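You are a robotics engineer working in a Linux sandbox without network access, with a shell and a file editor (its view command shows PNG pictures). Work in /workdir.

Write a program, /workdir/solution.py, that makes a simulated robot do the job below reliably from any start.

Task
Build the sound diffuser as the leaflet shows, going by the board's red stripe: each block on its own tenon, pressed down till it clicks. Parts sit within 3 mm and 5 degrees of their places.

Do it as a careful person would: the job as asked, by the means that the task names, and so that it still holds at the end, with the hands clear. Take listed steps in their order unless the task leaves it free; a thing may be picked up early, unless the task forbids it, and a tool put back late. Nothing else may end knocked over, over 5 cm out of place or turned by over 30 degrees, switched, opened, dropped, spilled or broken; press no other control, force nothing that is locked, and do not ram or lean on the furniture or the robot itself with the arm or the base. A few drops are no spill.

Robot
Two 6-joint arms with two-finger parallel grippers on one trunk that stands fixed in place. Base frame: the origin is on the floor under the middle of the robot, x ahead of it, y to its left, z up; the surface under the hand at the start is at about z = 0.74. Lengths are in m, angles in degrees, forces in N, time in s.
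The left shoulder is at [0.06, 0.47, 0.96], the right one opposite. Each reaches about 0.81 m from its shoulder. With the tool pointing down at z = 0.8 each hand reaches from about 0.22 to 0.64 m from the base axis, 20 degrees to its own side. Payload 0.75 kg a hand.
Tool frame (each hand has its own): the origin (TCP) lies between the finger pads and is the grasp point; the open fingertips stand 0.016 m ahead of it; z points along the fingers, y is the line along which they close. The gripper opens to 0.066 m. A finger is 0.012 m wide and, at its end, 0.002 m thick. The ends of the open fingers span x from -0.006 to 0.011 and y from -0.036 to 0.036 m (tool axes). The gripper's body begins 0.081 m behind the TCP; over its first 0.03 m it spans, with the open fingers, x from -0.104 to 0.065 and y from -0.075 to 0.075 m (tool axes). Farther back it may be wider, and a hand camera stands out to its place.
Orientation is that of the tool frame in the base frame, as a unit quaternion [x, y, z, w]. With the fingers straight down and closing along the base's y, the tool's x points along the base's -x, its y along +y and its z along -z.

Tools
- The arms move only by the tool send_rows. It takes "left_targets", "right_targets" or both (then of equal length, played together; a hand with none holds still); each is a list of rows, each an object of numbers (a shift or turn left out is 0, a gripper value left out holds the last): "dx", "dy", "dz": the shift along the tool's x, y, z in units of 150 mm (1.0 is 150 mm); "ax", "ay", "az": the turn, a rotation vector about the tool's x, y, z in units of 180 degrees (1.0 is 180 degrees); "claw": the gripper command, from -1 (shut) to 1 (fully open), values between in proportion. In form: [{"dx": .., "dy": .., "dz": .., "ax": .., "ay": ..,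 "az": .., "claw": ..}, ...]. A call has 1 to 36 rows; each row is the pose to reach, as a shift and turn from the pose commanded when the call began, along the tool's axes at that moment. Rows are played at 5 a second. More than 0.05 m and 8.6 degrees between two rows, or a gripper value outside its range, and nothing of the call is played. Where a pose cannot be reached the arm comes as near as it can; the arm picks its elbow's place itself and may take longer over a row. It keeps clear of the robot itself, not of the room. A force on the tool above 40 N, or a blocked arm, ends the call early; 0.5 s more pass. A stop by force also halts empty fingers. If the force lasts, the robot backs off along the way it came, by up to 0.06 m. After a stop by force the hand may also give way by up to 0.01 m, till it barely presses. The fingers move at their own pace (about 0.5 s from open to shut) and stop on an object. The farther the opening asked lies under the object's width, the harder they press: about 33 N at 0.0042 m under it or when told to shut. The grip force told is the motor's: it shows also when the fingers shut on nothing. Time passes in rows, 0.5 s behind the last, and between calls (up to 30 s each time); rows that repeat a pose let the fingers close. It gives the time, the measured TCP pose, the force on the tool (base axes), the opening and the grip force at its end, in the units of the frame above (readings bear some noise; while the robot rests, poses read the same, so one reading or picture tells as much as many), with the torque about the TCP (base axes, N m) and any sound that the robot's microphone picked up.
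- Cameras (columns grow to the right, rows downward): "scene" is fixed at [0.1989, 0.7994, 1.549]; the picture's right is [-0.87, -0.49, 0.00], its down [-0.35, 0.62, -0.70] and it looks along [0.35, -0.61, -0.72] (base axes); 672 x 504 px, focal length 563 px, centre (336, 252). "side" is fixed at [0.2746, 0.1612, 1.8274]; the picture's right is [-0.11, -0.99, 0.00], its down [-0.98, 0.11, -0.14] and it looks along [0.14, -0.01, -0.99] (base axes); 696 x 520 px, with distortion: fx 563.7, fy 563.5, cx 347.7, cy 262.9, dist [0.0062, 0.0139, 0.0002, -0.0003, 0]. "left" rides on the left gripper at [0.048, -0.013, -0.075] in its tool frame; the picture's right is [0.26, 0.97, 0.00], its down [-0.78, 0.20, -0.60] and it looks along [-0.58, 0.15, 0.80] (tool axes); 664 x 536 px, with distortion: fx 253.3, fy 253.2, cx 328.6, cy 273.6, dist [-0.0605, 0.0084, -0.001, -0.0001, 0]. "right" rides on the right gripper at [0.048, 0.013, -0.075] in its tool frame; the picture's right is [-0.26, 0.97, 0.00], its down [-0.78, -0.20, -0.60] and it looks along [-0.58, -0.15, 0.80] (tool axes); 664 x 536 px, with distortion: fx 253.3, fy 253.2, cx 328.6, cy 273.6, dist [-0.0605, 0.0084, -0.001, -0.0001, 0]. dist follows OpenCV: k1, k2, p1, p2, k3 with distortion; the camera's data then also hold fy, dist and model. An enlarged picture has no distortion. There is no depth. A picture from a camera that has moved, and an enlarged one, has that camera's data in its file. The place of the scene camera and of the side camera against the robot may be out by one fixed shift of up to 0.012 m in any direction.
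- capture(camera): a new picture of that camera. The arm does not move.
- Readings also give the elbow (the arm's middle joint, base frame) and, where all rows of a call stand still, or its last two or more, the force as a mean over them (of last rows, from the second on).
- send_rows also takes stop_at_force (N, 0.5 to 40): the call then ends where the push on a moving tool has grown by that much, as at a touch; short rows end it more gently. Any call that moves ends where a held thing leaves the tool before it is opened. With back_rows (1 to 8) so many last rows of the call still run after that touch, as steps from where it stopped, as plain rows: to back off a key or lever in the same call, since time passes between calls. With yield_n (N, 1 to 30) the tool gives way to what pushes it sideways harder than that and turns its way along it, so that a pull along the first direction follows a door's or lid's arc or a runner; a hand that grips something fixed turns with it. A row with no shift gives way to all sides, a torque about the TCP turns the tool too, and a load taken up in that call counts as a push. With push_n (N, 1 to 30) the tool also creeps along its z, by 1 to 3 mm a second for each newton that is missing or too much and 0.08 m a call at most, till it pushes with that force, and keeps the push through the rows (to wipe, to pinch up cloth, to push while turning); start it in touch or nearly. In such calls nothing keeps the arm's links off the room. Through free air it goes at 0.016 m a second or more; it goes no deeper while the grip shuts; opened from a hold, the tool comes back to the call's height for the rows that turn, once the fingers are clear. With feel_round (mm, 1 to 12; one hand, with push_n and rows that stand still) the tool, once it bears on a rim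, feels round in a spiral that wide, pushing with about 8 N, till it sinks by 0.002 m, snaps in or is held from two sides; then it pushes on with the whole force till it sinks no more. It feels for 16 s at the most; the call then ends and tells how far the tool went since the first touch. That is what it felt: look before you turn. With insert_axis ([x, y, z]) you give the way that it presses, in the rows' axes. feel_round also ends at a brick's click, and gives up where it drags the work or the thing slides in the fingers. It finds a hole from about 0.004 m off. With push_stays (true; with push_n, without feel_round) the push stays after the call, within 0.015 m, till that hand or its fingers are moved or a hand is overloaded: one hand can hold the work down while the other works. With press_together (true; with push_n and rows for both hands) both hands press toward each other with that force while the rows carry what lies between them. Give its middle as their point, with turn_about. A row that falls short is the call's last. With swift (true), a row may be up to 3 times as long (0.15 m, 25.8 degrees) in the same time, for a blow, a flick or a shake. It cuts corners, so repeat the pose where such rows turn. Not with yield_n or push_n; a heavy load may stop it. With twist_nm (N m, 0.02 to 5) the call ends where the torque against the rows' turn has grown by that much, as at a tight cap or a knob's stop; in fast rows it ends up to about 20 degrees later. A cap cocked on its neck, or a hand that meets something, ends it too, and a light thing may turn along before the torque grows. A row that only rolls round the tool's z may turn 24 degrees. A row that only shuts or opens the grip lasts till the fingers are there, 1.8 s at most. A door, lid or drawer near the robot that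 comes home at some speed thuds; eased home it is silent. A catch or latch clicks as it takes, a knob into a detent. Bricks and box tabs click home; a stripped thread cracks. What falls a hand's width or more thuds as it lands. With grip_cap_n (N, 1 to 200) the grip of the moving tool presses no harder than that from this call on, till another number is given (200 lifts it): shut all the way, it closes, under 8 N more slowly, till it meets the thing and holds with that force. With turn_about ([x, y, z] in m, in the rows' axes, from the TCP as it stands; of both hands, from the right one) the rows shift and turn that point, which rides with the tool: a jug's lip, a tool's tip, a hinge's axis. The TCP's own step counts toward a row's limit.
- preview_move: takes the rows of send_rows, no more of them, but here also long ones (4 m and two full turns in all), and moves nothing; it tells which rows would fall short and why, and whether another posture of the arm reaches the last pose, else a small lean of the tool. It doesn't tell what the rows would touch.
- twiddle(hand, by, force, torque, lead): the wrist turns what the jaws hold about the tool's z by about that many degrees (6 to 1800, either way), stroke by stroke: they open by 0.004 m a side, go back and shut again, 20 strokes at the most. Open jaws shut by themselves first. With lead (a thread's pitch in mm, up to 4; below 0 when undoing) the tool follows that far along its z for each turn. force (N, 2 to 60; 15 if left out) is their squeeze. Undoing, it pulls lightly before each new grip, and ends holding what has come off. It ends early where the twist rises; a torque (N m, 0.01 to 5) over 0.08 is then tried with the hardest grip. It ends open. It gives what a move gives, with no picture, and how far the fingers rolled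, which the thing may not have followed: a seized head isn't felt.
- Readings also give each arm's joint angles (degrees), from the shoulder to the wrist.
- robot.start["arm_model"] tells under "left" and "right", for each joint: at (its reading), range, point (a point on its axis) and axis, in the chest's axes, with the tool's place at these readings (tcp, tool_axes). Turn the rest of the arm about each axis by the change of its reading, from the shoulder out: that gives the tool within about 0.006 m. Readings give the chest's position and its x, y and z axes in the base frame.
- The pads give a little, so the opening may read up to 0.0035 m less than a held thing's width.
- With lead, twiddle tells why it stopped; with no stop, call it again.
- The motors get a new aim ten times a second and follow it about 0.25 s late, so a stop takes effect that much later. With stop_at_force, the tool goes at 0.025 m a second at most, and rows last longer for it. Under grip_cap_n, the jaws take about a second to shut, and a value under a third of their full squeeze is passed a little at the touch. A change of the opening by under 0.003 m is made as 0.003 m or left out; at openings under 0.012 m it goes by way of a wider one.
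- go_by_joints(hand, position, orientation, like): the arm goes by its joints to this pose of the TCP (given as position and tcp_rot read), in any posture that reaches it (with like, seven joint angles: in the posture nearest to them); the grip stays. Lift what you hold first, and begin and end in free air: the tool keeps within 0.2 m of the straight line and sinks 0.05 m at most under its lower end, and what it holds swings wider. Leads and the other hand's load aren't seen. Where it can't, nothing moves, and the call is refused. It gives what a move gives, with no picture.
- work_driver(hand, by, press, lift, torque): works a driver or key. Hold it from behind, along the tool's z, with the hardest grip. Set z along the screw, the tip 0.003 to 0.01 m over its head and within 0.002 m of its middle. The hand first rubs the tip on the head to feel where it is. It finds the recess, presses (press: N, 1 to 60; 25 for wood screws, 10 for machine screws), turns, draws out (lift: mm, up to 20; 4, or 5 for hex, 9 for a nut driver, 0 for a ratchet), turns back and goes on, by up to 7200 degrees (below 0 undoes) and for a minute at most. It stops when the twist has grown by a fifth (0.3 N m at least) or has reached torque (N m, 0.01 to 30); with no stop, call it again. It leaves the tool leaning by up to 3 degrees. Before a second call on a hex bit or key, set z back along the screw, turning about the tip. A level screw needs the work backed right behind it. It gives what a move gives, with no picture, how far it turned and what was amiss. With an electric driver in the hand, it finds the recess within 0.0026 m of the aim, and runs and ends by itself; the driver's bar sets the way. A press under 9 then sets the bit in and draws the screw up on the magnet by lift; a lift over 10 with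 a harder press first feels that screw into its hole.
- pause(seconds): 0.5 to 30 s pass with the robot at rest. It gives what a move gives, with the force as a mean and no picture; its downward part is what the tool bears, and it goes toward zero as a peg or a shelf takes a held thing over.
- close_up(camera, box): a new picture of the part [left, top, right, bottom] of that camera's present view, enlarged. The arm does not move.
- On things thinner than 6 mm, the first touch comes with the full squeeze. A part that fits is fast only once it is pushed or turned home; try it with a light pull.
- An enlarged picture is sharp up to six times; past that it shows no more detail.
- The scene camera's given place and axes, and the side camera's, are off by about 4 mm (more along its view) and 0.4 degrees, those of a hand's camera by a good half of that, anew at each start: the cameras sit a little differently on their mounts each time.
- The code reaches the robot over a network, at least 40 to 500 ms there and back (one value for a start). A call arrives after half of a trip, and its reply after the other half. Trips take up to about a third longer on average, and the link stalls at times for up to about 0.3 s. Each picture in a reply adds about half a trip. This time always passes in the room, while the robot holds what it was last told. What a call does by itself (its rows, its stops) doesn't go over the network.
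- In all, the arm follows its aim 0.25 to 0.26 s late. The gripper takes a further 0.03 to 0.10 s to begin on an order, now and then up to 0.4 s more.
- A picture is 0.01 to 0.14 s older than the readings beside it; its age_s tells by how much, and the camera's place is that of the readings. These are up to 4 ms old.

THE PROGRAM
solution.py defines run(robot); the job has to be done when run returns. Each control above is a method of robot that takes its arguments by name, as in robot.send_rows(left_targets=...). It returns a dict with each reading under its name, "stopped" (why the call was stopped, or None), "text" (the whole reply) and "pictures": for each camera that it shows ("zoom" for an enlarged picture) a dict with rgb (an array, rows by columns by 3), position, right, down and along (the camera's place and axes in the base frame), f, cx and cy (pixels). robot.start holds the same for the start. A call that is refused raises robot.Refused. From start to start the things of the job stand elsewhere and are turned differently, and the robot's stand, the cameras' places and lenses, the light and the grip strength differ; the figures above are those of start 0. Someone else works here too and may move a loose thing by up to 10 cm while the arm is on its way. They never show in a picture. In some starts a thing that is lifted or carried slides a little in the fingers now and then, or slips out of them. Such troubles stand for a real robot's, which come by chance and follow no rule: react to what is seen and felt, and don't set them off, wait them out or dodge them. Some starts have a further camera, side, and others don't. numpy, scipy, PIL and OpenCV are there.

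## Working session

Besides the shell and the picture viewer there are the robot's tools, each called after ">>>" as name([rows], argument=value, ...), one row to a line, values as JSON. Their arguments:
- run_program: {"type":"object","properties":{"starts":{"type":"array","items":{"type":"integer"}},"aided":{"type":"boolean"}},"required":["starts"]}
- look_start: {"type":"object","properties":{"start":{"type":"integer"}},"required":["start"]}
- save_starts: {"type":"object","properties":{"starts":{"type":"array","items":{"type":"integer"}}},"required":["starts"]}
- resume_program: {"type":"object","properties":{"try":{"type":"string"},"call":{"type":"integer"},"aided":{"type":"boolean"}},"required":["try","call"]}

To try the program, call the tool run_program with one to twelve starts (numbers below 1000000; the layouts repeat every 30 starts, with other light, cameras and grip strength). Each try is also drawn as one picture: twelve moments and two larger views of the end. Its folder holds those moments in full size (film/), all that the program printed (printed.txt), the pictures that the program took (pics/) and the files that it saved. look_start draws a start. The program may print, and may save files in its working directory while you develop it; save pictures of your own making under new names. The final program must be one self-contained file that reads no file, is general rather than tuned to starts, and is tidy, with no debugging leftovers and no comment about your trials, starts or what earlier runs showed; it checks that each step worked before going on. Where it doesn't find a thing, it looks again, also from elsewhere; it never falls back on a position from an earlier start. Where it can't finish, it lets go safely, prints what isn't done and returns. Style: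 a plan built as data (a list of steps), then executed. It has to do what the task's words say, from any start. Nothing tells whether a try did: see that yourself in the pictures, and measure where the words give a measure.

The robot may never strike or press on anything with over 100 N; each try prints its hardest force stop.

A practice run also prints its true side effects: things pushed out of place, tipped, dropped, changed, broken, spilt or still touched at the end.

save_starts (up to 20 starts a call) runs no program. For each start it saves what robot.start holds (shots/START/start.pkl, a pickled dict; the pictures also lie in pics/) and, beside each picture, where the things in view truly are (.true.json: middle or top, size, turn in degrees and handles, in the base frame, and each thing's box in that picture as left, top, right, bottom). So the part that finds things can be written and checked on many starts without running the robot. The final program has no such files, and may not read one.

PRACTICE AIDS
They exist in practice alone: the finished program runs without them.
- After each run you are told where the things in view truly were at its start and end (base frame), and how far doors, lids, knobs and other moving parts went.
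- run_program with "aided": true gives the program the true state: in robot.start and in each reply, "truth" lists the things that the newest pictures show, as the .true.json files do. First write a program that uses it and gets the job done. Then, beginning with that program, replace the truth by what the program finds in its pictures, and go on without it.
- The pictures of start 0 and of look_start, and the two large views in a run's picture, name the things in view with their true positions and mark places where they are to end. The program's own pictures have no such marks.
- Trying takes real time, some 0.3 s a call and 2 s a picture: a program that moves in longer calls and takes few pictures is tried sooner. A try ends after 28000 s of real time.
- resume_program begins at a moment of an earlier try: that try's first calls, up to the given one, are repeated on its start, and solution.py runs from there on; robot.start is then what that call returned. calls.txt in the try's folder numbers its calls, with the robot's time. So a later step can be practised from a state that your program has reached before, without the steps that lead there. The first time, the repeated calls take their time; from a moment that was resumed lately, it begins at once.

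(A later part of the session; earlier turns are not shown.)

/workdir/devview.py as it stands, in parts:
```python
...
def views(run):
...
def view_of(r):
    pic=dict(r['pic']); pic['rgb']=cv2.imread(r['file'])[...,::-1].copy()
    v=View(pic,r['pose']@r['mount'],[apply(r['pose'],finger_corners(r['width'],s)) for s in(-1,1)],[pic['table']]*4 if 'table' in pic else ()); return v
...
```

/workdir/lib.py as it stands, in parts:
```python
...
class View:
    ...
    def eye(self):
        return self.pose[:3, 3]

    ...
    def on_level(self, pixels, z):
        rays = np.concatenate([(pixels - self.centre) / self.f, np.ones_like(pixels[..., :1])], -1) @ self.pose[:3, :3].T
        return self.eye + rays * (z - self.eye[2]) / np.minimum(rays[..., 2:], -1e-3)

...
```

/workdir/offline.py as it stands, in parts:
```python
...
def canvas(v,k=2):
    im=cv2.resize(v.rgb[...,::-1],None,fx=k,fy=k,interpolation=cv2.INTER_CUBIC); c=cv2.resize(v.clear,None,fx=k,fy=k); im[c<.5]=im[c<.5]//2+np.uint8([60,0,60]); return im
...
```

```bash
cd /workdir && cat src/60_ground.py src/55_blocks.py; ls runs/036_start170/ runs/036_start170/pics | head -30; ls runs/036_start170/pics | tail -40 | tr '\n' ' '
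```

```text
# ---------------------------------------------------------------- what stands in the way

AREA = np.array([[0.0, -0.7], [0.9, 1.0]])
GRAIN = 2.5 * MM
CLUTTER_TOP = TABLE + 0.1
FRINGE_TOP = TABLE + 0.07  # round clutter, whose pale parts may pass for table


def disc(radius):
    size = 2 * int(round(radius / GRAIN)) + 1
    return cv2.getStructuringElement(cv2.MORPH_ELLIPSE, (size, size))


def paint(image, box, value):
    corners = (box.corners()[:, :2] - AREA[0]) / GRAIN
    cv2.fillConvexPoly(image, cv2.convexHull(np.round(corners[:, ::-1] * 8).astype(np.int32)), float(value), shift=3)


def looked_up(image, points):
    places = np.clip(np.round((points[..., :2] - AREA[0]) / GRAIN).astype(int), 0, np.subtract(image.shape, 1))
    return image[places[..., 0], places[..., 1]]


class Ground:
    """The table as the pictures so far show it: bare, covered by a tray, or by something unknown."""

    def __init__(self):
        self.grid = level_grid(TABLE, GRAIN, AREA)
        self.inside = np.all((self.grid[..., :2] > WORKSPACE[0]) & (self.grid[..., :2] < WORKSPACE[1]), axis=2)
        self.votes = np.zeros((3, *self.inside.shape), np.float32)  # all, for bare table, for wood
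        self.heights = np.full(self.inside.shape, CLUTTER_TOP, np.float32)

    def note(self, view, boxes):
        """Takes in a picture; boxes are the known things, which hide the table behind them."""
        clear = view.clear.copy()
        for box in boxes:
            view.cover(clear, Box(box.pose, box.half + 4 * MM).corners(), 0, 3)
        pixels, sight = view.pixels(self.grid), view.eye - self.grid
        weight = sample(clear, pixels, 0) * ramp(sight[..., 2] / norm(sight), 0.45, 0.9) * self.inside
        self.votes *= 1 - 0.6 * weight
        self.votes += weight * np.array([weight * 0 + 1, *(sample(view.likeness(name), pixels) for name in ("table", "wood"))])
        self.judge(boxes)

    def judge(self, boxes):
        seen = self.votes[0] > 0.05
        bare, wood = seen & (self.votes[1:] > 0.5 * self.votes[0])
        wood = cv2.morphologyEx(wood.astype(np.uint8), cv2.MORPH_OPEN, disc(3 * MM))
        trays, known = np.zeros_like(wood), np.zeros_like(wood)
        for outline in cv2.findContours(wood, cv2.RETR_EXTERNAL, cv2.CHAIN_APPROX_SIMPLE)[0]:
            if cv2.contourArea(outline) * GRAIN**2 > 0.08**2:
                cv2.fillConvexPoly(trays, cv2.convexHull(outline), 1)
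        for box in boxes:
            paint(known, box, 1)
        explained = (trays | cv2.dilate(known, disc(40 * MM))) > 0
        unknown = cv2.morphologyEx((~bare & ~explained).astype(np.uint8), cv2.MORPH_OPEN, disc(22 * MM))
        clutter = cv2.morphologyEx(unknown & seen, cv2.MORPH_OPEN, disc(22 * MM))
        unknown |= cv2.dilate(clutter, disc(25 * MM)) & ~explained
        fringe = cv2.dilate(clutter, np.ones_like(disc(80 * MM))) & ~explained
        floors = cv2.erode(trays, disc(15 * MM))
        zones = [(unknown > 0) | ~self.inside, fringe > 0, floors > 0, trays > 0]
        self.heights = np.select(zones, [CLUTTER_TOP, FRINGE_TOP, TRAY_FLOOR, TRAY_RIM], TABLE).astype(np.float32)

    def floor_at(self, point):
        return TRAY_FLOOR if TABLE + MM < looked_up(self.heights, point) < TRAY_RIM + MM else TABLE


class Relief:
    """The height of everything on the table, for keeping the hands clear of it."""

    def __init__(self, floor, boxes):
        heights = floor.copy()
        for box in sorted(boxes, key=lambda box: box.corners()[:, 2].max()):
            paint(heights, box, box.corners()[:, 2].max())
        self.widened = {0: np.maximum(heights, floor)}

    def rise(self, points, margin):
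        """How far each point must go up to clear everything that is within the margin sideways."""
        if margin not in self.widened:
            self.widened[margin] = cv2.dilate(self.widened[0], disc(margin))
        return looked_up(self.widened[margin], points) - points[..., 2]


# ---------------------------------------------------------------- finding blocks

LYING = rot_y(np.pi / 2)


def face_points(block, axis, sign, inset=4 * MM, count=5):
    """A grid of points on one of the block's faces."""
    half = block.box().half
    spans = [[sign * h] if i == axis else np.linspace(inset - h, h - inset, count) for i, h in enumerate(half)]
    return apply(block.pose, list(itertools.product(*spans)))


def top_points(block):
    axis = np.argmax(abs(block.pose[2, :3]))
    return face_points(block, axis, np.sign(block.pose[2, axis]))


def fit_block_edges(view, block, guess, doubt, others):
    others = [box for box in others if norm(box.pose[:3, 3] - block.at) < 0.2]
    reach = np.clip(2.5 * MM * view.f / norm(view.eye - block.at), 3, 7)
    return fit(view, BLOCK_EDGES[block.kind], guess, doubt, others, reach=reach, faint=0.1)


def slid(image, dx, dy):
    return cv2.warpAffine(image, np.array([[1.0, 0, -dx], [0, 1.0, -dy]]), image.shape[::-1])


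def block_candidates(view, centre, radius, floor):
    """(score, block) for rectangles of the right colour and size at the heights of the blocks' upper faces."""
    step = 2.5 * MM
    size = int(2 * radius / step)
    levels = [(height, [(kind, SIDE, np.eye(3))]) for kind, height in HEIGHTS.items()]
    levels.append((SIDE, [(kind, height, LYING) for kind, height in HEIGHTS.items()]))
    found = []
    for rise, shapes in levels:
        best = {kind: np.zeros((2, size, size), np.float32) for kind, _, _ in shapes}
        for yaw in np.arange(0, 90, 6) * DEG:
            plane = frame(rot_z(yaw), (*centre[:2], floor + rise))
            tone = view.rectified(view.tone, plane, step, size)
            walls = []
            for dx, dy in ((1, 0), (0, 1)):
                change = cv2.blur(cv2.Sobel(tone, -1, dx, dy, ksize=1), (1 + 9 * dy, 1 + 9 * dx))
                power = cv2.transform(change * change, EDGE_WEIGHTS[None] ** 2)
                walls.append(cv2.log(power / (power + 0.22**2) + 0.03))
            for kind, length, posture in shapes:
                colour = view.rectified(view.likeness(kind), plane, step, size)
                for quarter in range(1 + (length != SIDE)):
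                    x, y = np.roll([length, SIDE], quarter) / step / 2
                    fill = cv2.blur(colour, (int(2 * x) - 2, int(2 * y) - 2))
                    if fill.max() < 0.5:
                        continue
                    sides = slid(walls[0], x, 0) + slid(walls[0], -x, 0) + slid(walls[1], 0, y) + slid(walls[1], 0, -y)
                    score = cv2.exp(sides / 4) * ramp(fill, 0.35, 0.85)
                    back = cv2.getRotationMatrix2D((size // 2, size // 2), -yaw / DEG, 1)
                    score = cv2.warpAffine(score, back, (size, size), flags=cv2.INTER_NEAREST)
                    better = score > best[kind][0]
                    best[kind][0][better], best[kind][1][better] = score[better], yaw + quarter * np.pi / 2
        for kind, _, posture in shapes:
            score, yaws = best[kind]
            for i, j in np.argwhere((score > 0.3) & (score == cv2.dilate(score, np.ones((7, 7))))):
                xy = centre[:2] + (np.array([j, i]) - size // 2) * step
                if np.all((xy > WORKSPACE[0] - 10 * MM) & (xy < WORKSPACE[1])):
                    found.append((score[i, j], Block(kind, frame(rot_z(yaws[i, j]) @ posture, (*xy, floor + rise / 2)))))
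    return sorted(found, key=lambda item: -item[0])


def top_rim(block):
    """Points on the upper face, less those where a socket may be."""
    return np.delete(top_points(block), [6, 7, 8, 11, 12, 13, 16, 17, 18], 0)


def colour_suits(view, block):
    """From 0 to 1: whether the upper face has the block's colour."""
    rim = top_rim(block)
    merit = ramp(sample(view.likeness(block.kind), view.pixels(rim)).mean(), 0.3, 0.75)
    if block.kind == "cream":
        inside, around = (sample(view.tone, view.pixels(rim + wider * (rim - rim.mean(0)))) for wider in (0, 0.8))
        lighter, warmer, _ = (inside - around).T
        merit *= ramp(np.median(lighter + abs(warmer)), 0.12, 0.28)
    return merit


def shading_suits(view, block, others):
    """From 0 to 1: whether the upper face is evenly lit and the other faces suit it."""
    rim = top_rim(block)
    light = sample(view.tone, view.pixels(rim))[:, 0]
    plane = np.c_[rim[:, :2] - block.at[:2], np.ones(len(rim))]
    merit = ramp(np.std(light - 0.7 * plane @ np.linalg.lstsq(plane, light, rcond=None)[0]), 0.16, 0.06)
    flanks = []
    for axis, sign in itertools.product(range(3), (-1, 1)):
        face, normal = face_points(block, axis, sign), block.pose[:3, axis] * sign
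        sight = view.eye - face.mean(0)
        if normal[2] < 0.7 and normal @ sight > 0.2 * norm(sight):
            flanks += list(face[view.sees(face) & ~hidden(view.eye, face, others, 2 * MM)])
    if len(flanks) > 8:
        pixels = view.pixels(np.array(flanks))
        colour = sample(view.likeness("wood" if block.kind == "cream" else block.kind), pixels).mean()
        shade = np.median(light) - np.median(sample(view.tone, pixels)[:, 0])
        merit *= ramp(colour, -0.2, 0.5) * ramp(shade, -0.25, 0.15)
    return merit


def settle_ends(view, block, others):
    """Looks for a socket in the end that faces the camera. Near views outvote far ones on which way z points."""
    sign = np.sign(block.pose[:3, 2] @ (view.eye - block.at))
    face = face_points(block, 2, sign)
    sight = view.eye - face.mean(0)
    facing = sign * block.pose[:3, 2] @ sight / norm(sight)
    detail = facing * view.f / norm(sight) * MM  # pixels a millimetre
    if facing < 0.35 or detail < 0.4 or not view.sees(face).all() or hidden(view.eye, face, others).any():
        return
    found = fit_block_edges(view, block, block.pose, spread(4, 2, 1, 4), others)
    end = found.pose @ frame(p=(0, 0, sign * block.height / 2))
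    square = np.array([(x, y, 0) for t in np.linspace(-0.6, 0.6, 5) for x, y in ((t, 1), (t, -1), (1, t), (-1, t))])
    outside, inside = (sample(view.tone, view.pixels(apply(end, square * half)))[:, 0] for half in (11 * MM, 6 * MM))
    step = np.percentile(outside - inside, 60)
    if found.support > 0.55 and not 0.075 < step < 0.17:
        votes = min(block.ends_known, 1.0) + detail * (sign if step < 0.17 else -sign)
        block.pose, block.ends_known = block.pose @ frame(rot_y(np.pi * (votes < 0))), abs(votes)


def overlap(one, other):
    """Whether two boxes take up much the same room."""
    inner = [np.vstack([apply(b.pose, CORNERS * (b.half - 6 * MM)), b.pose[:3, 3]]) for b in (one, other)]
    return any(np.all(abs(apply(inv(b.pose), p)) < b.half, axis=1).any() for b, p in zip((other, one), inner))


def clash(view, one, other):
    """Whether the two cannot both be what the picture shows."""
    if norm(one.at - other.at) > 0.16:
        return False
    covered = max(hidden(view.eye, top_points(a), [b.box()]).mean() for a, b in ((one, other), (other, one)))
    return covered > 0.3 or overlap(one.box(), other.box())


def plain_to_see(view, block, others):
    top, sight = top_points(block), view.eye - block.at
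    return view.sees(top).all() and sight[2] > 0.5 * norm(sight) and hidden(view.eye, top, others).mean() < 0.2


def nearest_turn(R, target):
    """R turned by quarters about its own axes to lie nearest the target."""
    relative = R.T @ target
    turns = Rotation.create_group("O").as_matrix()
    return R @ turns[np.argmax((turns * relative).sum((1, 2)))]


def at_rest(block, floor):
    """The block's pose, set flat on the floor if that is how it nearly lies."""
    R = block.pose[:3, :3]
    axis = np.argmax(abs(R[2]))
    up, rise = R[:, axis] * np.sign(R[2, axis]), block.box().half[axis]
    if up[2] < np.cos(6 * DEG) or abs(block.at[2] - rise - floor) > 8 * MM:
        return block.pose
    return frame(rot(np.cross(up, (0, 0, 1))) @ R, (*block.at[:2], floor + rise))


def refit(view, block, others, ground, trust=0.0, persist=True):
    """The block as the picture shows it near where it is thought to be; with trust its colour counts less."""
    guess = at_rest(block, ground.floor_at(block.at))
    found = fit_block_edges(view, block, guess, spread(4, 3, 3, 5) if guess is block.pose else spread(4, 1.5, 0.4, 5), others)
    if persist and found.support < 0.65:  # it may lie a little aside, or have an edge propped on a rim
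        needed = max(0.68, found.support + 0.12)
        for axis, sign in itertools.product(np.argsort(abs(guess[2, :3]))[:2], (-1, 1)):
            way = sign * guess[:3, axis]
            for twist in (np.r_[6 * MM * way, 0, 0, 0], np.r_[0, 0, 4 * MM, 15 * DEG * way]):
                other = fit_block_edges(view, block, nudged(guess, twist), spread(4, 3, 5, 5), others)
                found = other if other.support > max(needed, found.support) else found
    seen = block.placed(found.pose)
    seen.merit = ramp(found.support, 0.3, 0.8) * max(colour_suits(view, seen), trust)
    return seen


def find_blocks(view, centre, radius, known, ground, floor=TABLE + 2 * MM):
    """The loose blocks that show within the radius; known are the boxes of things already accounted for."""
    rivals = []
    for score, block in block_candidates(view, centre, radius, floor):
        free = not any(overlap(block.box(), box) for box in known if norm(box.pose[:3, 3] - block.at) < 0.2)
        if free and plain_to_see(view, block, known) and colour_suits(view, block) * shading_suits(view, block, known) > 0.05:
            rivals.append((score, block))
    chosen = []
    for _ in range(2):  # the second time round, the blocks first chosen may hide parts of others
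        ranked = []
        for score, rough in rivals[:40]:
            others = [*known, *(b.box() for b in chosen if not clash(view, b, rough))]
            block = refit(view, rough, others, ground, persist=False)
            block.merit *= np.sqrt(score) * shading_suits(view, block, others)
            ranked.append((block, score, rough))
        ranked.sort(key=lambda item: -item[0].merit)
        rivals, chosen = [(score, rough) for block, score, rough in ranked if block.merit > 0.08], []
        for block, _, _ in ranked:
            if block.merit > 0.4 and not any(clash(view, block, b) for b in chosen):
                chosen.append(block)
    return chosen
runs/036_start170/:
calls.txt
ck_114.z
ck_141.z
ck_171.z
ck_198.z
ck_228.z
ck_254.z
ck_290.z
ck_351.z
ck_382.z
ck_435.z
ck_448.z
ck_467.z
ck_488.z
ck_504.z
ck_525.z
ck_545.z
ck_561.z
ck_87.z
film
film.png
log.txt
moves.pkl
pics
printed.txt
solution.py
views.pkl

runs/036_start170/pics:
```

```bash
cd /workdir && cat src/62_strays.py; cat t15.py; cat replay.py | head -60
```

```text
# ---------------------------------------------------------------- finding a block that has fallen anyhow


def evidence(view, kind, boxes, ground):
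    """For each pixel: how much better the kind suits it than the known things do, and how far away those are."""
    pixels = np.dstack(np.meshgrid(*(np.arange(0.0, size, 2) for size in view.clear.shape[::-1])))
    table = view.on_level(pixels, TABLE)

    def likeness(colour):
        return view.likeness("wood" if colour == "cream" else colour)[::2, ::2]

    height, share = looked_up(ground.heights, table), np.ones(table.shape[:2])
    expected = np.select([height < TABLE + MM, height < TRAY_RIM + MM], [likeness("grey"), likeness("wood")], likeness(kind))
    expected = np.maximum(expected, likeness(kind) * ~looked_up(ground.inside, table))
    for box in boxes:
        met = entry(view.eye, table, box, MM * (box.colour == kind))
        expected, share = np.where(met < share, np.maximum(likeness(box.colour), likeness("shade")), expected), np.minimum(met, share)
    return np.float32(np.dstack([cv2.GaussianBlur(likeness(kind) - expected, (0, 0), 1), share * norm(table - view.eye)]))


def weigh(views, maps, points, normals=None):
    """The mean evidence at points on a block's faces, counting those that each picture would show."""
    total = 0
    for view, image in zip(views, maps):
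        gain, depth = np.moveaxis(sample(image, view.pixels(points) / 2, 0), -1, 0)
        sight = view.eye - points
        distance = norm(sight)
        facing = 1 if normals is None else np.maximum((sight * normals).sum(-1), 0) / distance
        total = total + gain * facing * (distance < depth + 3 * MM)
    return total / len(views)


def find_stray(views, kind, centre, radius, boxes, ground):
    """The likeliest block of this kind, in any attitude, and its evidence, from pictures taken from several sides.

    Many guesses climb toward what the colours bear out. The best, and the best of those that lie flat on the
    ground, the tenons or a fitted block, are then drawn onto the edges.
    """
    boxes = [box for box in boxes if norm(box.pose[:3, 3] - centre) < radius + 0.2]
    maps, block, random = [evidence(view, kind, boxes, ground) for view in views], Block(kind, np.eye(4)), np.random.default_rng(0)
    solid = Relief(np.full_like(ground.heights, TABLE - 4 * MM), [Box(box.pose, box.half - 3 * MM) for box in boxes])
    support = Relief(ground.heights, boxes)
    faces, half = list(itertools.product(range(3), (-1, 1))), block.box().half
    points = np.vstack([face_points(block, axis, sign, 2 * MM, 4) for axis, sign in faces])
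    normals = np.repeat([np.eye(3)[axis] * sign * half.min() / half[axis] / 16 for axis, sign in faces], 16, 0)

    def worth(poses):
        placed = apply_each(poses, points)
        shown = weigh(views, maps, placed, normals @ poses[:, :3, :3].transpose(0, 2, 1)).sum(1)
        afloat = ramp(-support.rise(placed, 5 * MM).max(1), 12 * MM, 30 * MM)
        return shown - 4 * (solid.rise(placed, 0) > 2 * MM).mean(1) - afloat

    middles = np.array([*centre[:2], TABLE + 0.1]) + random.uniform(-1, 1, (60000, 3)) * (radius, radius, 0.09)
    middles = middles[solid.rise(middles, 0) < -8 * MM]
    core = CORNERS * 8 * MM
    middles = middles[np.argsort(-weigh(views, maps, middles[:, None] + core).mean(1))[:1200]]
    poses = np.array([frame(R, p) for R, p in zip(Rotation.random(len(middles), random_state=0).as_matrix(), middles)])
    worths = worth(poses)
    for count, stride in ((1200, 10), (600, 8), (300, 6), (150, 4), (100, 3), (60, 2)):
        best = np.argsort(-worths)[:count]
        poses, worths = poses[best], worths[best]
        for _ in range(4 + 1200 // count):
            tried = poses.copy()
            tried[:, :3, 3] += random.normal(0, 0.6 * stride * MM, (len(poses), 3))
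            tried[:, :3, :3] = Rotation.from_rotvec(random.normal(0, 2 * stride * DEG, (len(poses), 3))).as_matrix() @ poses[:, :3, :3]
            gained = worth(tried)
            poses[gained > worths], worths = tried[gained > worths], np.maximum(gained, worths)
    perches = [TRAY_FLOOR, *(BOARD_TOP + height for height in (TENON_HEIGHT, *HEIGHTS.values()))]
    flat = [b.pose for view in views for z in perches for _, b in block_candidates(view, centre, radius, z) if b.kind == kind]
    flat = np.array([*flat, poses[0]])
    found = []
    for ranked in (poses[np.argsort(-worths)], flat[np.argsort(-worth(flat))]):
        tried = []
        for pose in ranked:
            corners = block.placed(pose).box().corners()
            if len(tried) < 10 and all(norm(corners[:, None] - other).min(1).mean() > 4 * MM for other in tried):
                tried.append(corners)
                for reach, doubt in ((6, 4), (3, 2), (2, 0.7)):
                    drawn = fit_to_all(views, BLOCK_EDGES[kind], pose, spread(doubt, doubt, 2 * doubt, 2 * doubt), boxes, reach)
                    pose = drawn.pose
                found.append((Block(kind, pose, merit=drawn.support), worth(pose[None])[0]))
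    return max(found, key=lambda item: item[0].merit + item[1] / 2)
from devview import *
ims=[]
for a in sys.argv[1:]:
    run,ns=a.split(':'); V=views(run)
    for n in ns.split(','):
        im=draw(V[int(n)]); cv2.putText(im,run[-2:],(10,70),0,1,(0,255,255),2); ims.append(im)
k=min(len(ims),2 if len(ims)<=4 else 3)
mont(ims,'/workdir/view/m.png',k,1500//max(k,2))
exec(open('/workdir/devview.py').read().split("if __name__")[0])
import re,truth
def state(run,upto=10**9):
    V=views(run); log=open(glob.glob(f'/workdir/runs/{run}*')[0]+'/log.txt').read()
    first=int(re.findall(r'calibrate_arms\(left, right\) #(\d+)',log)[-1])
    ns=[int(n) for n in re.findall(r'note_blocks -> v(\d+)',log) if first<int(n)<=upto]
    j=Job(Fake(truth.start(int(run.split('start')[1])%30))); keys=list(V)
    for n in ns:
        r=V[keys[min(keys.index(n)+1,len(keys)-1)]]; j.blocks,j.board=world(r); j.ground.note(view_of(V[n]),j.boxes())
    return j
def relief_pic(j,k=2):
    h=j.relief().widened[0]; im=cv2.applyColorMap(np.clip((h-TABLE)*2000,0,255).astype(np.uint8),cv2.COLORMAP_JET)[::-1,::-1]
    return cv2.resize(im[40:320,80:620],None,fx=k,fy=k,interpolation=cv2.INTER_NEAREST)
if __name__=='__main__':
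    ims=[]
    for run in ('017_start0','017_start1','017_start2','017_start7'):
        j=state(run); pickle.dump((j.ground,[(b.kind,b.pose,b.ends_known) for b in j.blocks],j.board.pose,j.board.filled),open(f'old/{run}.pkl','wb')) if 0 else None
        ims.append(relief_pic(j)); print(run,[(b.kind,b.at.round(3).tolist(),b.upright,b.ends_known) for b in j.blocks if b.at[1]<.2])
    cv2.imwrite('view/m.png',np.vstack([np.hstack(ims[:2]),np.hstack(ims[2:])]))
```

```bash
cd /workdir && cat devview.py; grep -n "note_blocks -> \|peer_at" runs/036_start170/log.txt | sed -n '36,60p' | tr '\n' ';' | cut -c1-1500; python3 t15.py 036_start170:463,465,469,471
```

```text
exec(open('/workdir/offline.py').read())
import os
def views(run):
    d=glob.glob(f'/workdir/runs/{run}*')[0]; out={}
    with open(d+'/views.pkl','rb') as f:
        while True:
            try: r=pickle.load(f)
            except EOFError: break
            out[r['n']]=r
    files=sorted([f for f in glob.glob(d+'/pics/*.png') if f.endswith(('left.png','right.png')) and not os.path.basename(f).startswith('000')],key=lambda f:int(os.path.basename(f).split('_')[0]))
    for r,f in zip(out.values(),files): r['file']=f; assert r['side'] in f
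    return out
def view_of(r):
    pic=dict(r['pic']); pic['rgb']=cv2.imread(r['file'])[...,::-1].copy()
    v=View(pic,r['pose']@r['mount'],[apply(r['pose'],finger_corners(r['width'],s)) for s in(-1,1)],[pic['table']]*4 if 'table' in pic else ()); return v
def world(r):
    return [Block(*b) for b in r['blocks']], r['board'] and Board(r['board'][0],PAT,r['board'][1])
def draw(r,k=2):
    v=view_of(r); im=canvas(v,k); bs,board=world(r)
    for b in bs: dots(im,v,BLOCK_EDGES[b.kind],b.pose,(),[o.box() for o in bs if o is not b],(0,255,0),k)
    if board: dots(im,v,board.edges(),board.pose,Board(np.eye(4),PAT,board.filled).parts(),(),(255,255,0),k)
    if r['held']: dots(im,v,BLOCK_EDGES[r['held'][0]],r['pose']@r['held'][1],(),(),(0,0,255),k)
    cv2.putText(im,f"{r['n']} {r['side']}",(10,30),0,1,(0,255,255),2)
    return im
if __name__=='__main__' and len(sys.argv)>2:
    V=views(sys.argv[1]); ns=[int(a) for a in sys.argv[2:]]
    mont([draw(V[n])[:800] for n in ns],'/workdir/view/m.png',min(len(ns),2 if len(ns)<=4 else 3),660 if len(ns)<=4 else 440)
466:     note_blocks -> v351 cream0 teal2 orange5 black5 ;468:  peer_at_ends(<teal [0.199, 0.126, 0.758] tilt90 m0.74 e0.0>) #351 t476;472:    note_blocks -> v354 cream0 teal2 orange5 black5 ;476:    note_blocks -> v357 cream0 teal1 orange5 black5 ;482:    note_blocks -> v361 cream0 teal1 orange5 black5 ;492:    note_blocks -> v366 cream0 teal1 orange5 black5 ;496:    note_blocks -> v368 cream0 teal1 orange5 black5 ;500:     note_blocks -> v370 cream0 teal1 orange5 black5 ;503:     note_blocks -> v372 cream0 teal1 orange5 black5 ;506:     note_blocks -> v374 cream0 teal1 orange5 black5 ;511:     note_blocks -> v376 cream0 teal1 orange5 black5 ;514:     note_blocks -> v378 cream0 teal1 orange5 black5 ;517:     note_blocks -> v380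 cream0 teal1 orange5 black5 ;525:     note_blocks -> v382 cream0 teal2 orange5 black5 ;527:  peer_at_ends(<teal [0.197, 0.127, 0.758] tilt90 m0.83 e0.0>) #382 t543;531:    note_blocks -> v385 cream0 teal2 orange5 black5 ;536:    note_blocks -> v389 cream0 teal1 orange5 black5 ;542:    note_blocks -> v393 cream0 teal1 orange5 black5 ;556:    note_blocks -> v409 cream0 teal1 orange5 black5 ;601:    note_blocks -> v438 cream0 teal0 orange5 black5 ;605:    note_blocks -> v440 cream0 teal0 orange5 black5 ;609:     note_blocks -> v442 cream0 teal0 orange5 black5 ;612:     note_blocks -> v444 cream0 teal0 orange5 black5 ;615:     note_blocks -> v446 cream0 teal0 orange5 black5 ;623:     note_blocks -> v448 cream0 teal1 orange5 black5 ;Traceback (most recent call last):
  File "/workdir/t15.py", line 6, in <module>
    im=draw(V[int(n)]); cv2.putText(im,run[-2:],(10,70),0,1,(0,255,255),2); ims.append(im)
            ~^^^^^^^^
KeyError: 469
```

```bash
cd /workdir && sed -n 623,680p runs/036_start170/log.txt | grep -v "find_blocks -> ()\|follow_b" | cut -c1-150 | head -42; python3 t15.py 036_start170:451,453,463,465
```

```text
     note_blocks -> v448 cream0 teal1 orange5 black5 
 fit_block((4, 1)) #448 t654
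  peer_at_ends(<teal [0.194, 0.128, 0.769] tilt92 m0.76 e0.0>) #448 t654
   move l [[95.5, 121.3, 881.3] y91.3 t180.0] off[0.0, -0.2, -0.6, 0.0, 0.0, 0.2] F[0.0, 13.0, 2.0] w65.9 #449
    note_blocks -> v450 cream0 teal1 orange5 black5 
   move l [[300.0, 470.0, 999.9] y180.0 t180.0] off[-1.5, 1.1, 1.0, -0.1, -0.1, 0.1] F[-10.0, -1.0, -7.0] w65.9 #451
   move r [[94.2, 114.2, 880.7] y-88.7 t170.0] off[-1.2, 1.7, 9.6, 0.9, 0.7, -0.1] F[-2.0, -24.0, -2.0] w64.8 #452
    note_blocks -> v453 cream0 teal0 orange5 black5 
  make_room((<teal [0.194, 0.128, 0.769] tilt92 m0.19 e0.0>)) #453 t665
   make_room -> False 
  dislodge((<teal [0.194, 0.128, 0.769] tilt92 m0.19 e0.0>)) #453 t665
   dislodge -> False 
  !! fit_block no teal block can be brought within reach
 recover() #453 t665
  move r [[93.2, 115.2, 920.3] y-89.0 t169.2] off[-1.1, 0.8, 2.1, 0.4, 0.2, 0.1] F[0.0, 1.0, -8.0] w64.8 #454
  check_board() #454 t667
   move r [[300.0, -470.0, 999.9] y180.0 t180.0] off[-1.1, -0.5, 2.3, -0.2, -0.1, -0.1] F[-9.0, 1.0, -6.0] w64.8 #455
   move l [[359.2, 250.4, 1012.2] y142.0 t180.0] off[-1.0, -0.7, -0.6, 0.1, 0.3, -0.0] F[-12.0, 9.0, -5.0] w65.9 #456
    note_blocks -> v457 cream0 teal0 orange5 black5 
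  take_stock([0.093, 0.115, 0.89]) #457 t673
   move l [[185.0, 135.8, 990.2] y108.7 t180.0] off[0.5, -0.1, -0.7, 0.1, 0.1, -0.2] F[-4.0, 14.0, -4.0] w65.9 #458
    note_blocks -> v459 cream0 teal0 orange5 black5 
   scrutinise([0.18, 0.115, 0.77]) #459 t676
    move l [[185.0, 135.8, 1020.2] y108.7 t180.0] off[-0.5, 0.2, 0.3, 0.0, -0.0, -0.3] F[2.0, -0.0, -10.0] w65.9 #460
     note_blocks -> v461 cream0 teal0 orange5 black5 
    move l [[160.6, 123.7, 1020.2] y-171.3 t180.0] off[0.1, -0.3, 0.4, -0.1, -0.0, -0.1] F[-2.0, 14.0, -5.0] w65.9 #462
     note_blocks -> v463 cream0 teal0 orange5 black5 
    move l [[201.1, 113.9, 1020.2] y28.7 t180.0] off[0.5, -0.0, -0.6, 0.1, 0.0, 0.1] F[-5.0, 11.0, -5.0] w65.9 #464
      find_blocks -> (<teal [0.198, 0.126, 0.757] tilt90 m0.63 e0.0>) 
     note_blocks -> v465 cream0 teal1 orange5 black5 
  clear_board() #465 t687
  draw_board() #465 t687
   check_board() #465 t687
    move l [[359.4, 250.3, 1012.2] y142.0 t180.0] off[-0.9, 1.3, 0.7, 0.1, 0.1, -0.3] F[-12.0, 8.0, -4.0] w65.9 #466
     note_blocks -> v467 cream0 teal1 orange5 black5 
 fit_block((4, 1)) #467 t692
  peer_at_ends(<teal [0.198, 0.126, 0.758] tilt90 m0.63 e0.0>) #467 t692
   move l [[200.6, 247.5, 876.0] y-178.7 t180.0] off[-0.2, 0.2, 0.5, 0.0, 0.1, -0.1] F[1.0, -1.0, 8.0] w65.9 #468
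   move l [[200.6, 247.5, 870.1] y-178.7 t180.0] off[0.1, -0.8, 0.0, -0.0, 0.1, -0.0] F[1.0, -2.0, 8.0] w65.9 #469
    note_blocks -> v470 cream0 teal1 orange5 black5 
   move l [[300.0, 470.0, 999.9] y180.0 t180.0] off[0.4, 0.1, 0.2, -0.1, 0.1, 0.1] F[-10.0, -2.0, -6.0] w65.9 #471
   move r [[208.6, 5.2, 876.0] y-178.7 t180.0] off[-0.4, 3.1, 3.3, 0.7, 0.2, 0.2] F[-4.0, -17.0, -1.0] w64.8 #472Traceback (most recent call last):
  File "/workdir/t15.py", line 6, in <module>
    im=draw(V[int(n)]); cv2.putText(im,run[-2:],(10,70),0,1,(0,255,255),2); ims.append(im)
            ~^^^^^^^^
KeyError: 451
```

View /workdir/view/m.png

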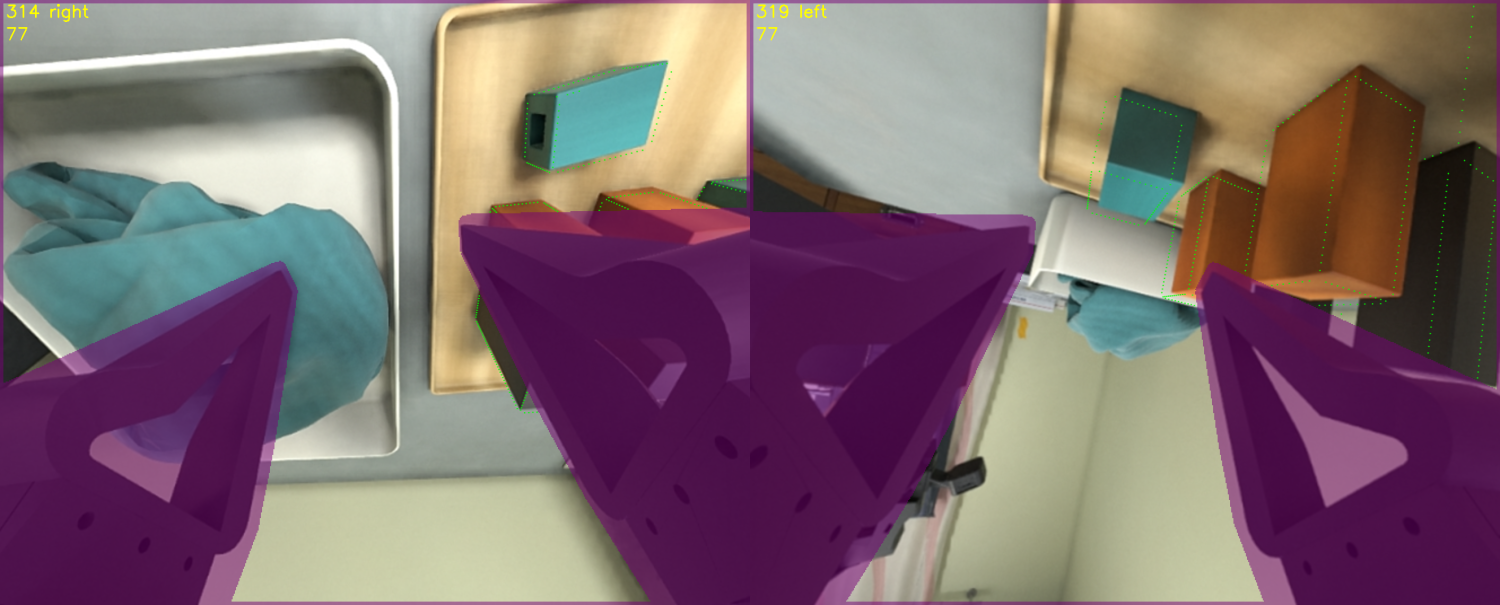

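```bash
cd /workdir && python3 t15.py 036_start170:450,453,461,465,470,473
```

```text
Traceback (most recent call last):
  File "/workdir/t15.py", line 6, in <module>
    im=draw(V[int(n)]); cv2.putText(im,run[-2:],(10,70),0,1,(0,255,255),2); ims.append(im)
            ~^^^^^^^^
KeyError: 473
```

View /workdir/view/m.png

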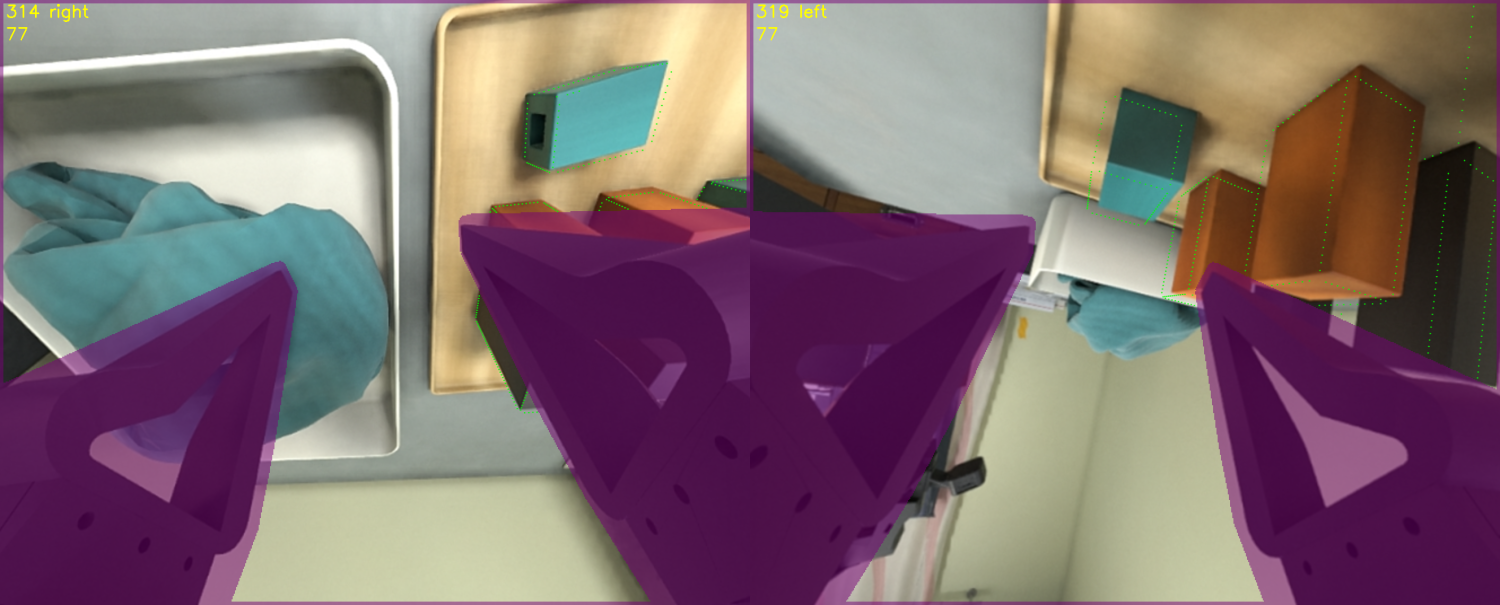

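```bash
cd /workdir && rm view/m.png; python3 t15.py 036_start170:450,453,461,470 && echo drawn
```

```text
drawn
```

View /workdir/view/m.png

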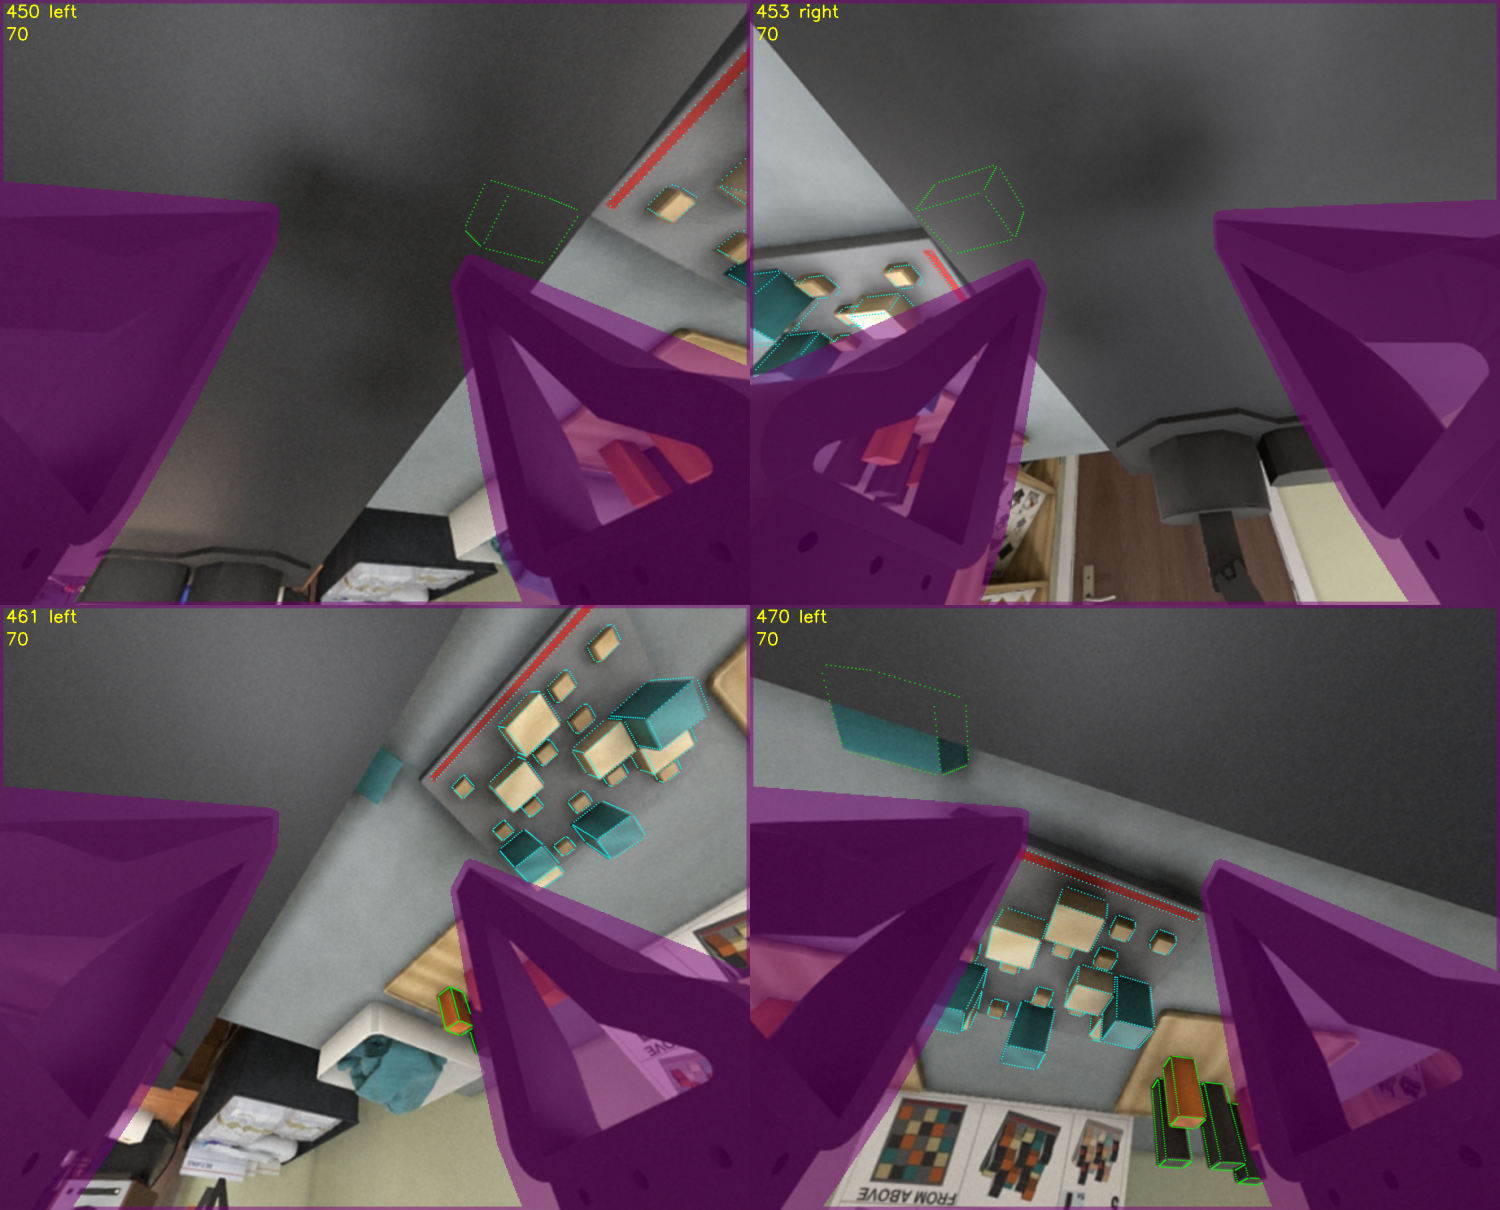

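```bash
cd /workdir && cat > t26.py <<'EOF'
from devview import *
V=views('036_start170')
pts={450:[(700,85),(400,463)],453:[(900-750,195),(1090-750,425)],461:[(440,640-605),(240,985-605)],470:[(100,710-605),(700,900-605)]}
for n,ps in pts.items():
    v=view_of(V[n]); im=canvas(v,2); k=im.shape[1]/750/2
    for p in ps:
        px=np.array(p)*k
        a=[v.on_level(px[None],z)[0] for z in (0.78,0.80,0.82,0.84,0.86)]
        print(n,v.eye.round(3),[round(q[0],3) for q in a],round(a[2][1],2))
EOF
python3 t26.py; python3 -c "
import cv2
im=cv2.imread('/workdir/runs/036_start170/film/'+sorted(__import__('os').listdir('/workdir/runs/036_start170/film'))[9]); print(im.shape)
cv2.imwrite('/workdir/view/m.png',cv2.resize(im[170:504,330:672],None,fx=2.5,fy=2.5,interpolation=cv2.INTER_CUBIC))"
```

```text
450 [0.08 0.17 0.95] [np.float64(0.234), np.float64(0.217), np.float64(0.199), np.float64(0.182), np.float64(0.165)] 0.2
450 [0.08 0.17 0.95] [np.float64(0.225), np.float64(0.208), np.float64(0.192), np.float64(0.176), np.float64(0.16)] -0.1
453 [0.08 0.06 0.95] [np.float64(0.224), np.float64(0.208), np.float64(0.191), np.float64(0.175), np.float64(0.159)] 0.09
453 [0.08 0.06 0.95] [np.float64(0.229), np.float64(0.213), np.float64(0.196), np.float64(0.179), np.float64(0.162)] 0.39
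461 [0.16 0.17 1.09] [np.float64(0.186), np.float64(0.184), np.float64(0.182), np.float64(0.181), np.float64(0.179)] 0.23
461 [0.16 0.17 1.09] [np.float64(0.187), np.float64(0.185), np.float64(0.184), np.float64(0.182), np.float64(0.18)] -0.21
470 [0.16 0.23 0.94] [np.float64(0.195), np.float64(0.191), np.float64(0.186), np.float64(0.181), np.float64(0.176)] 0.14
470 [0.16 0.23 0.94] [np.float64(0.199), np.float64(0.194), np.float64(0.189), np.float64(0.184), np.float64(0.178)] 0.42
(400, 640, 3)
```

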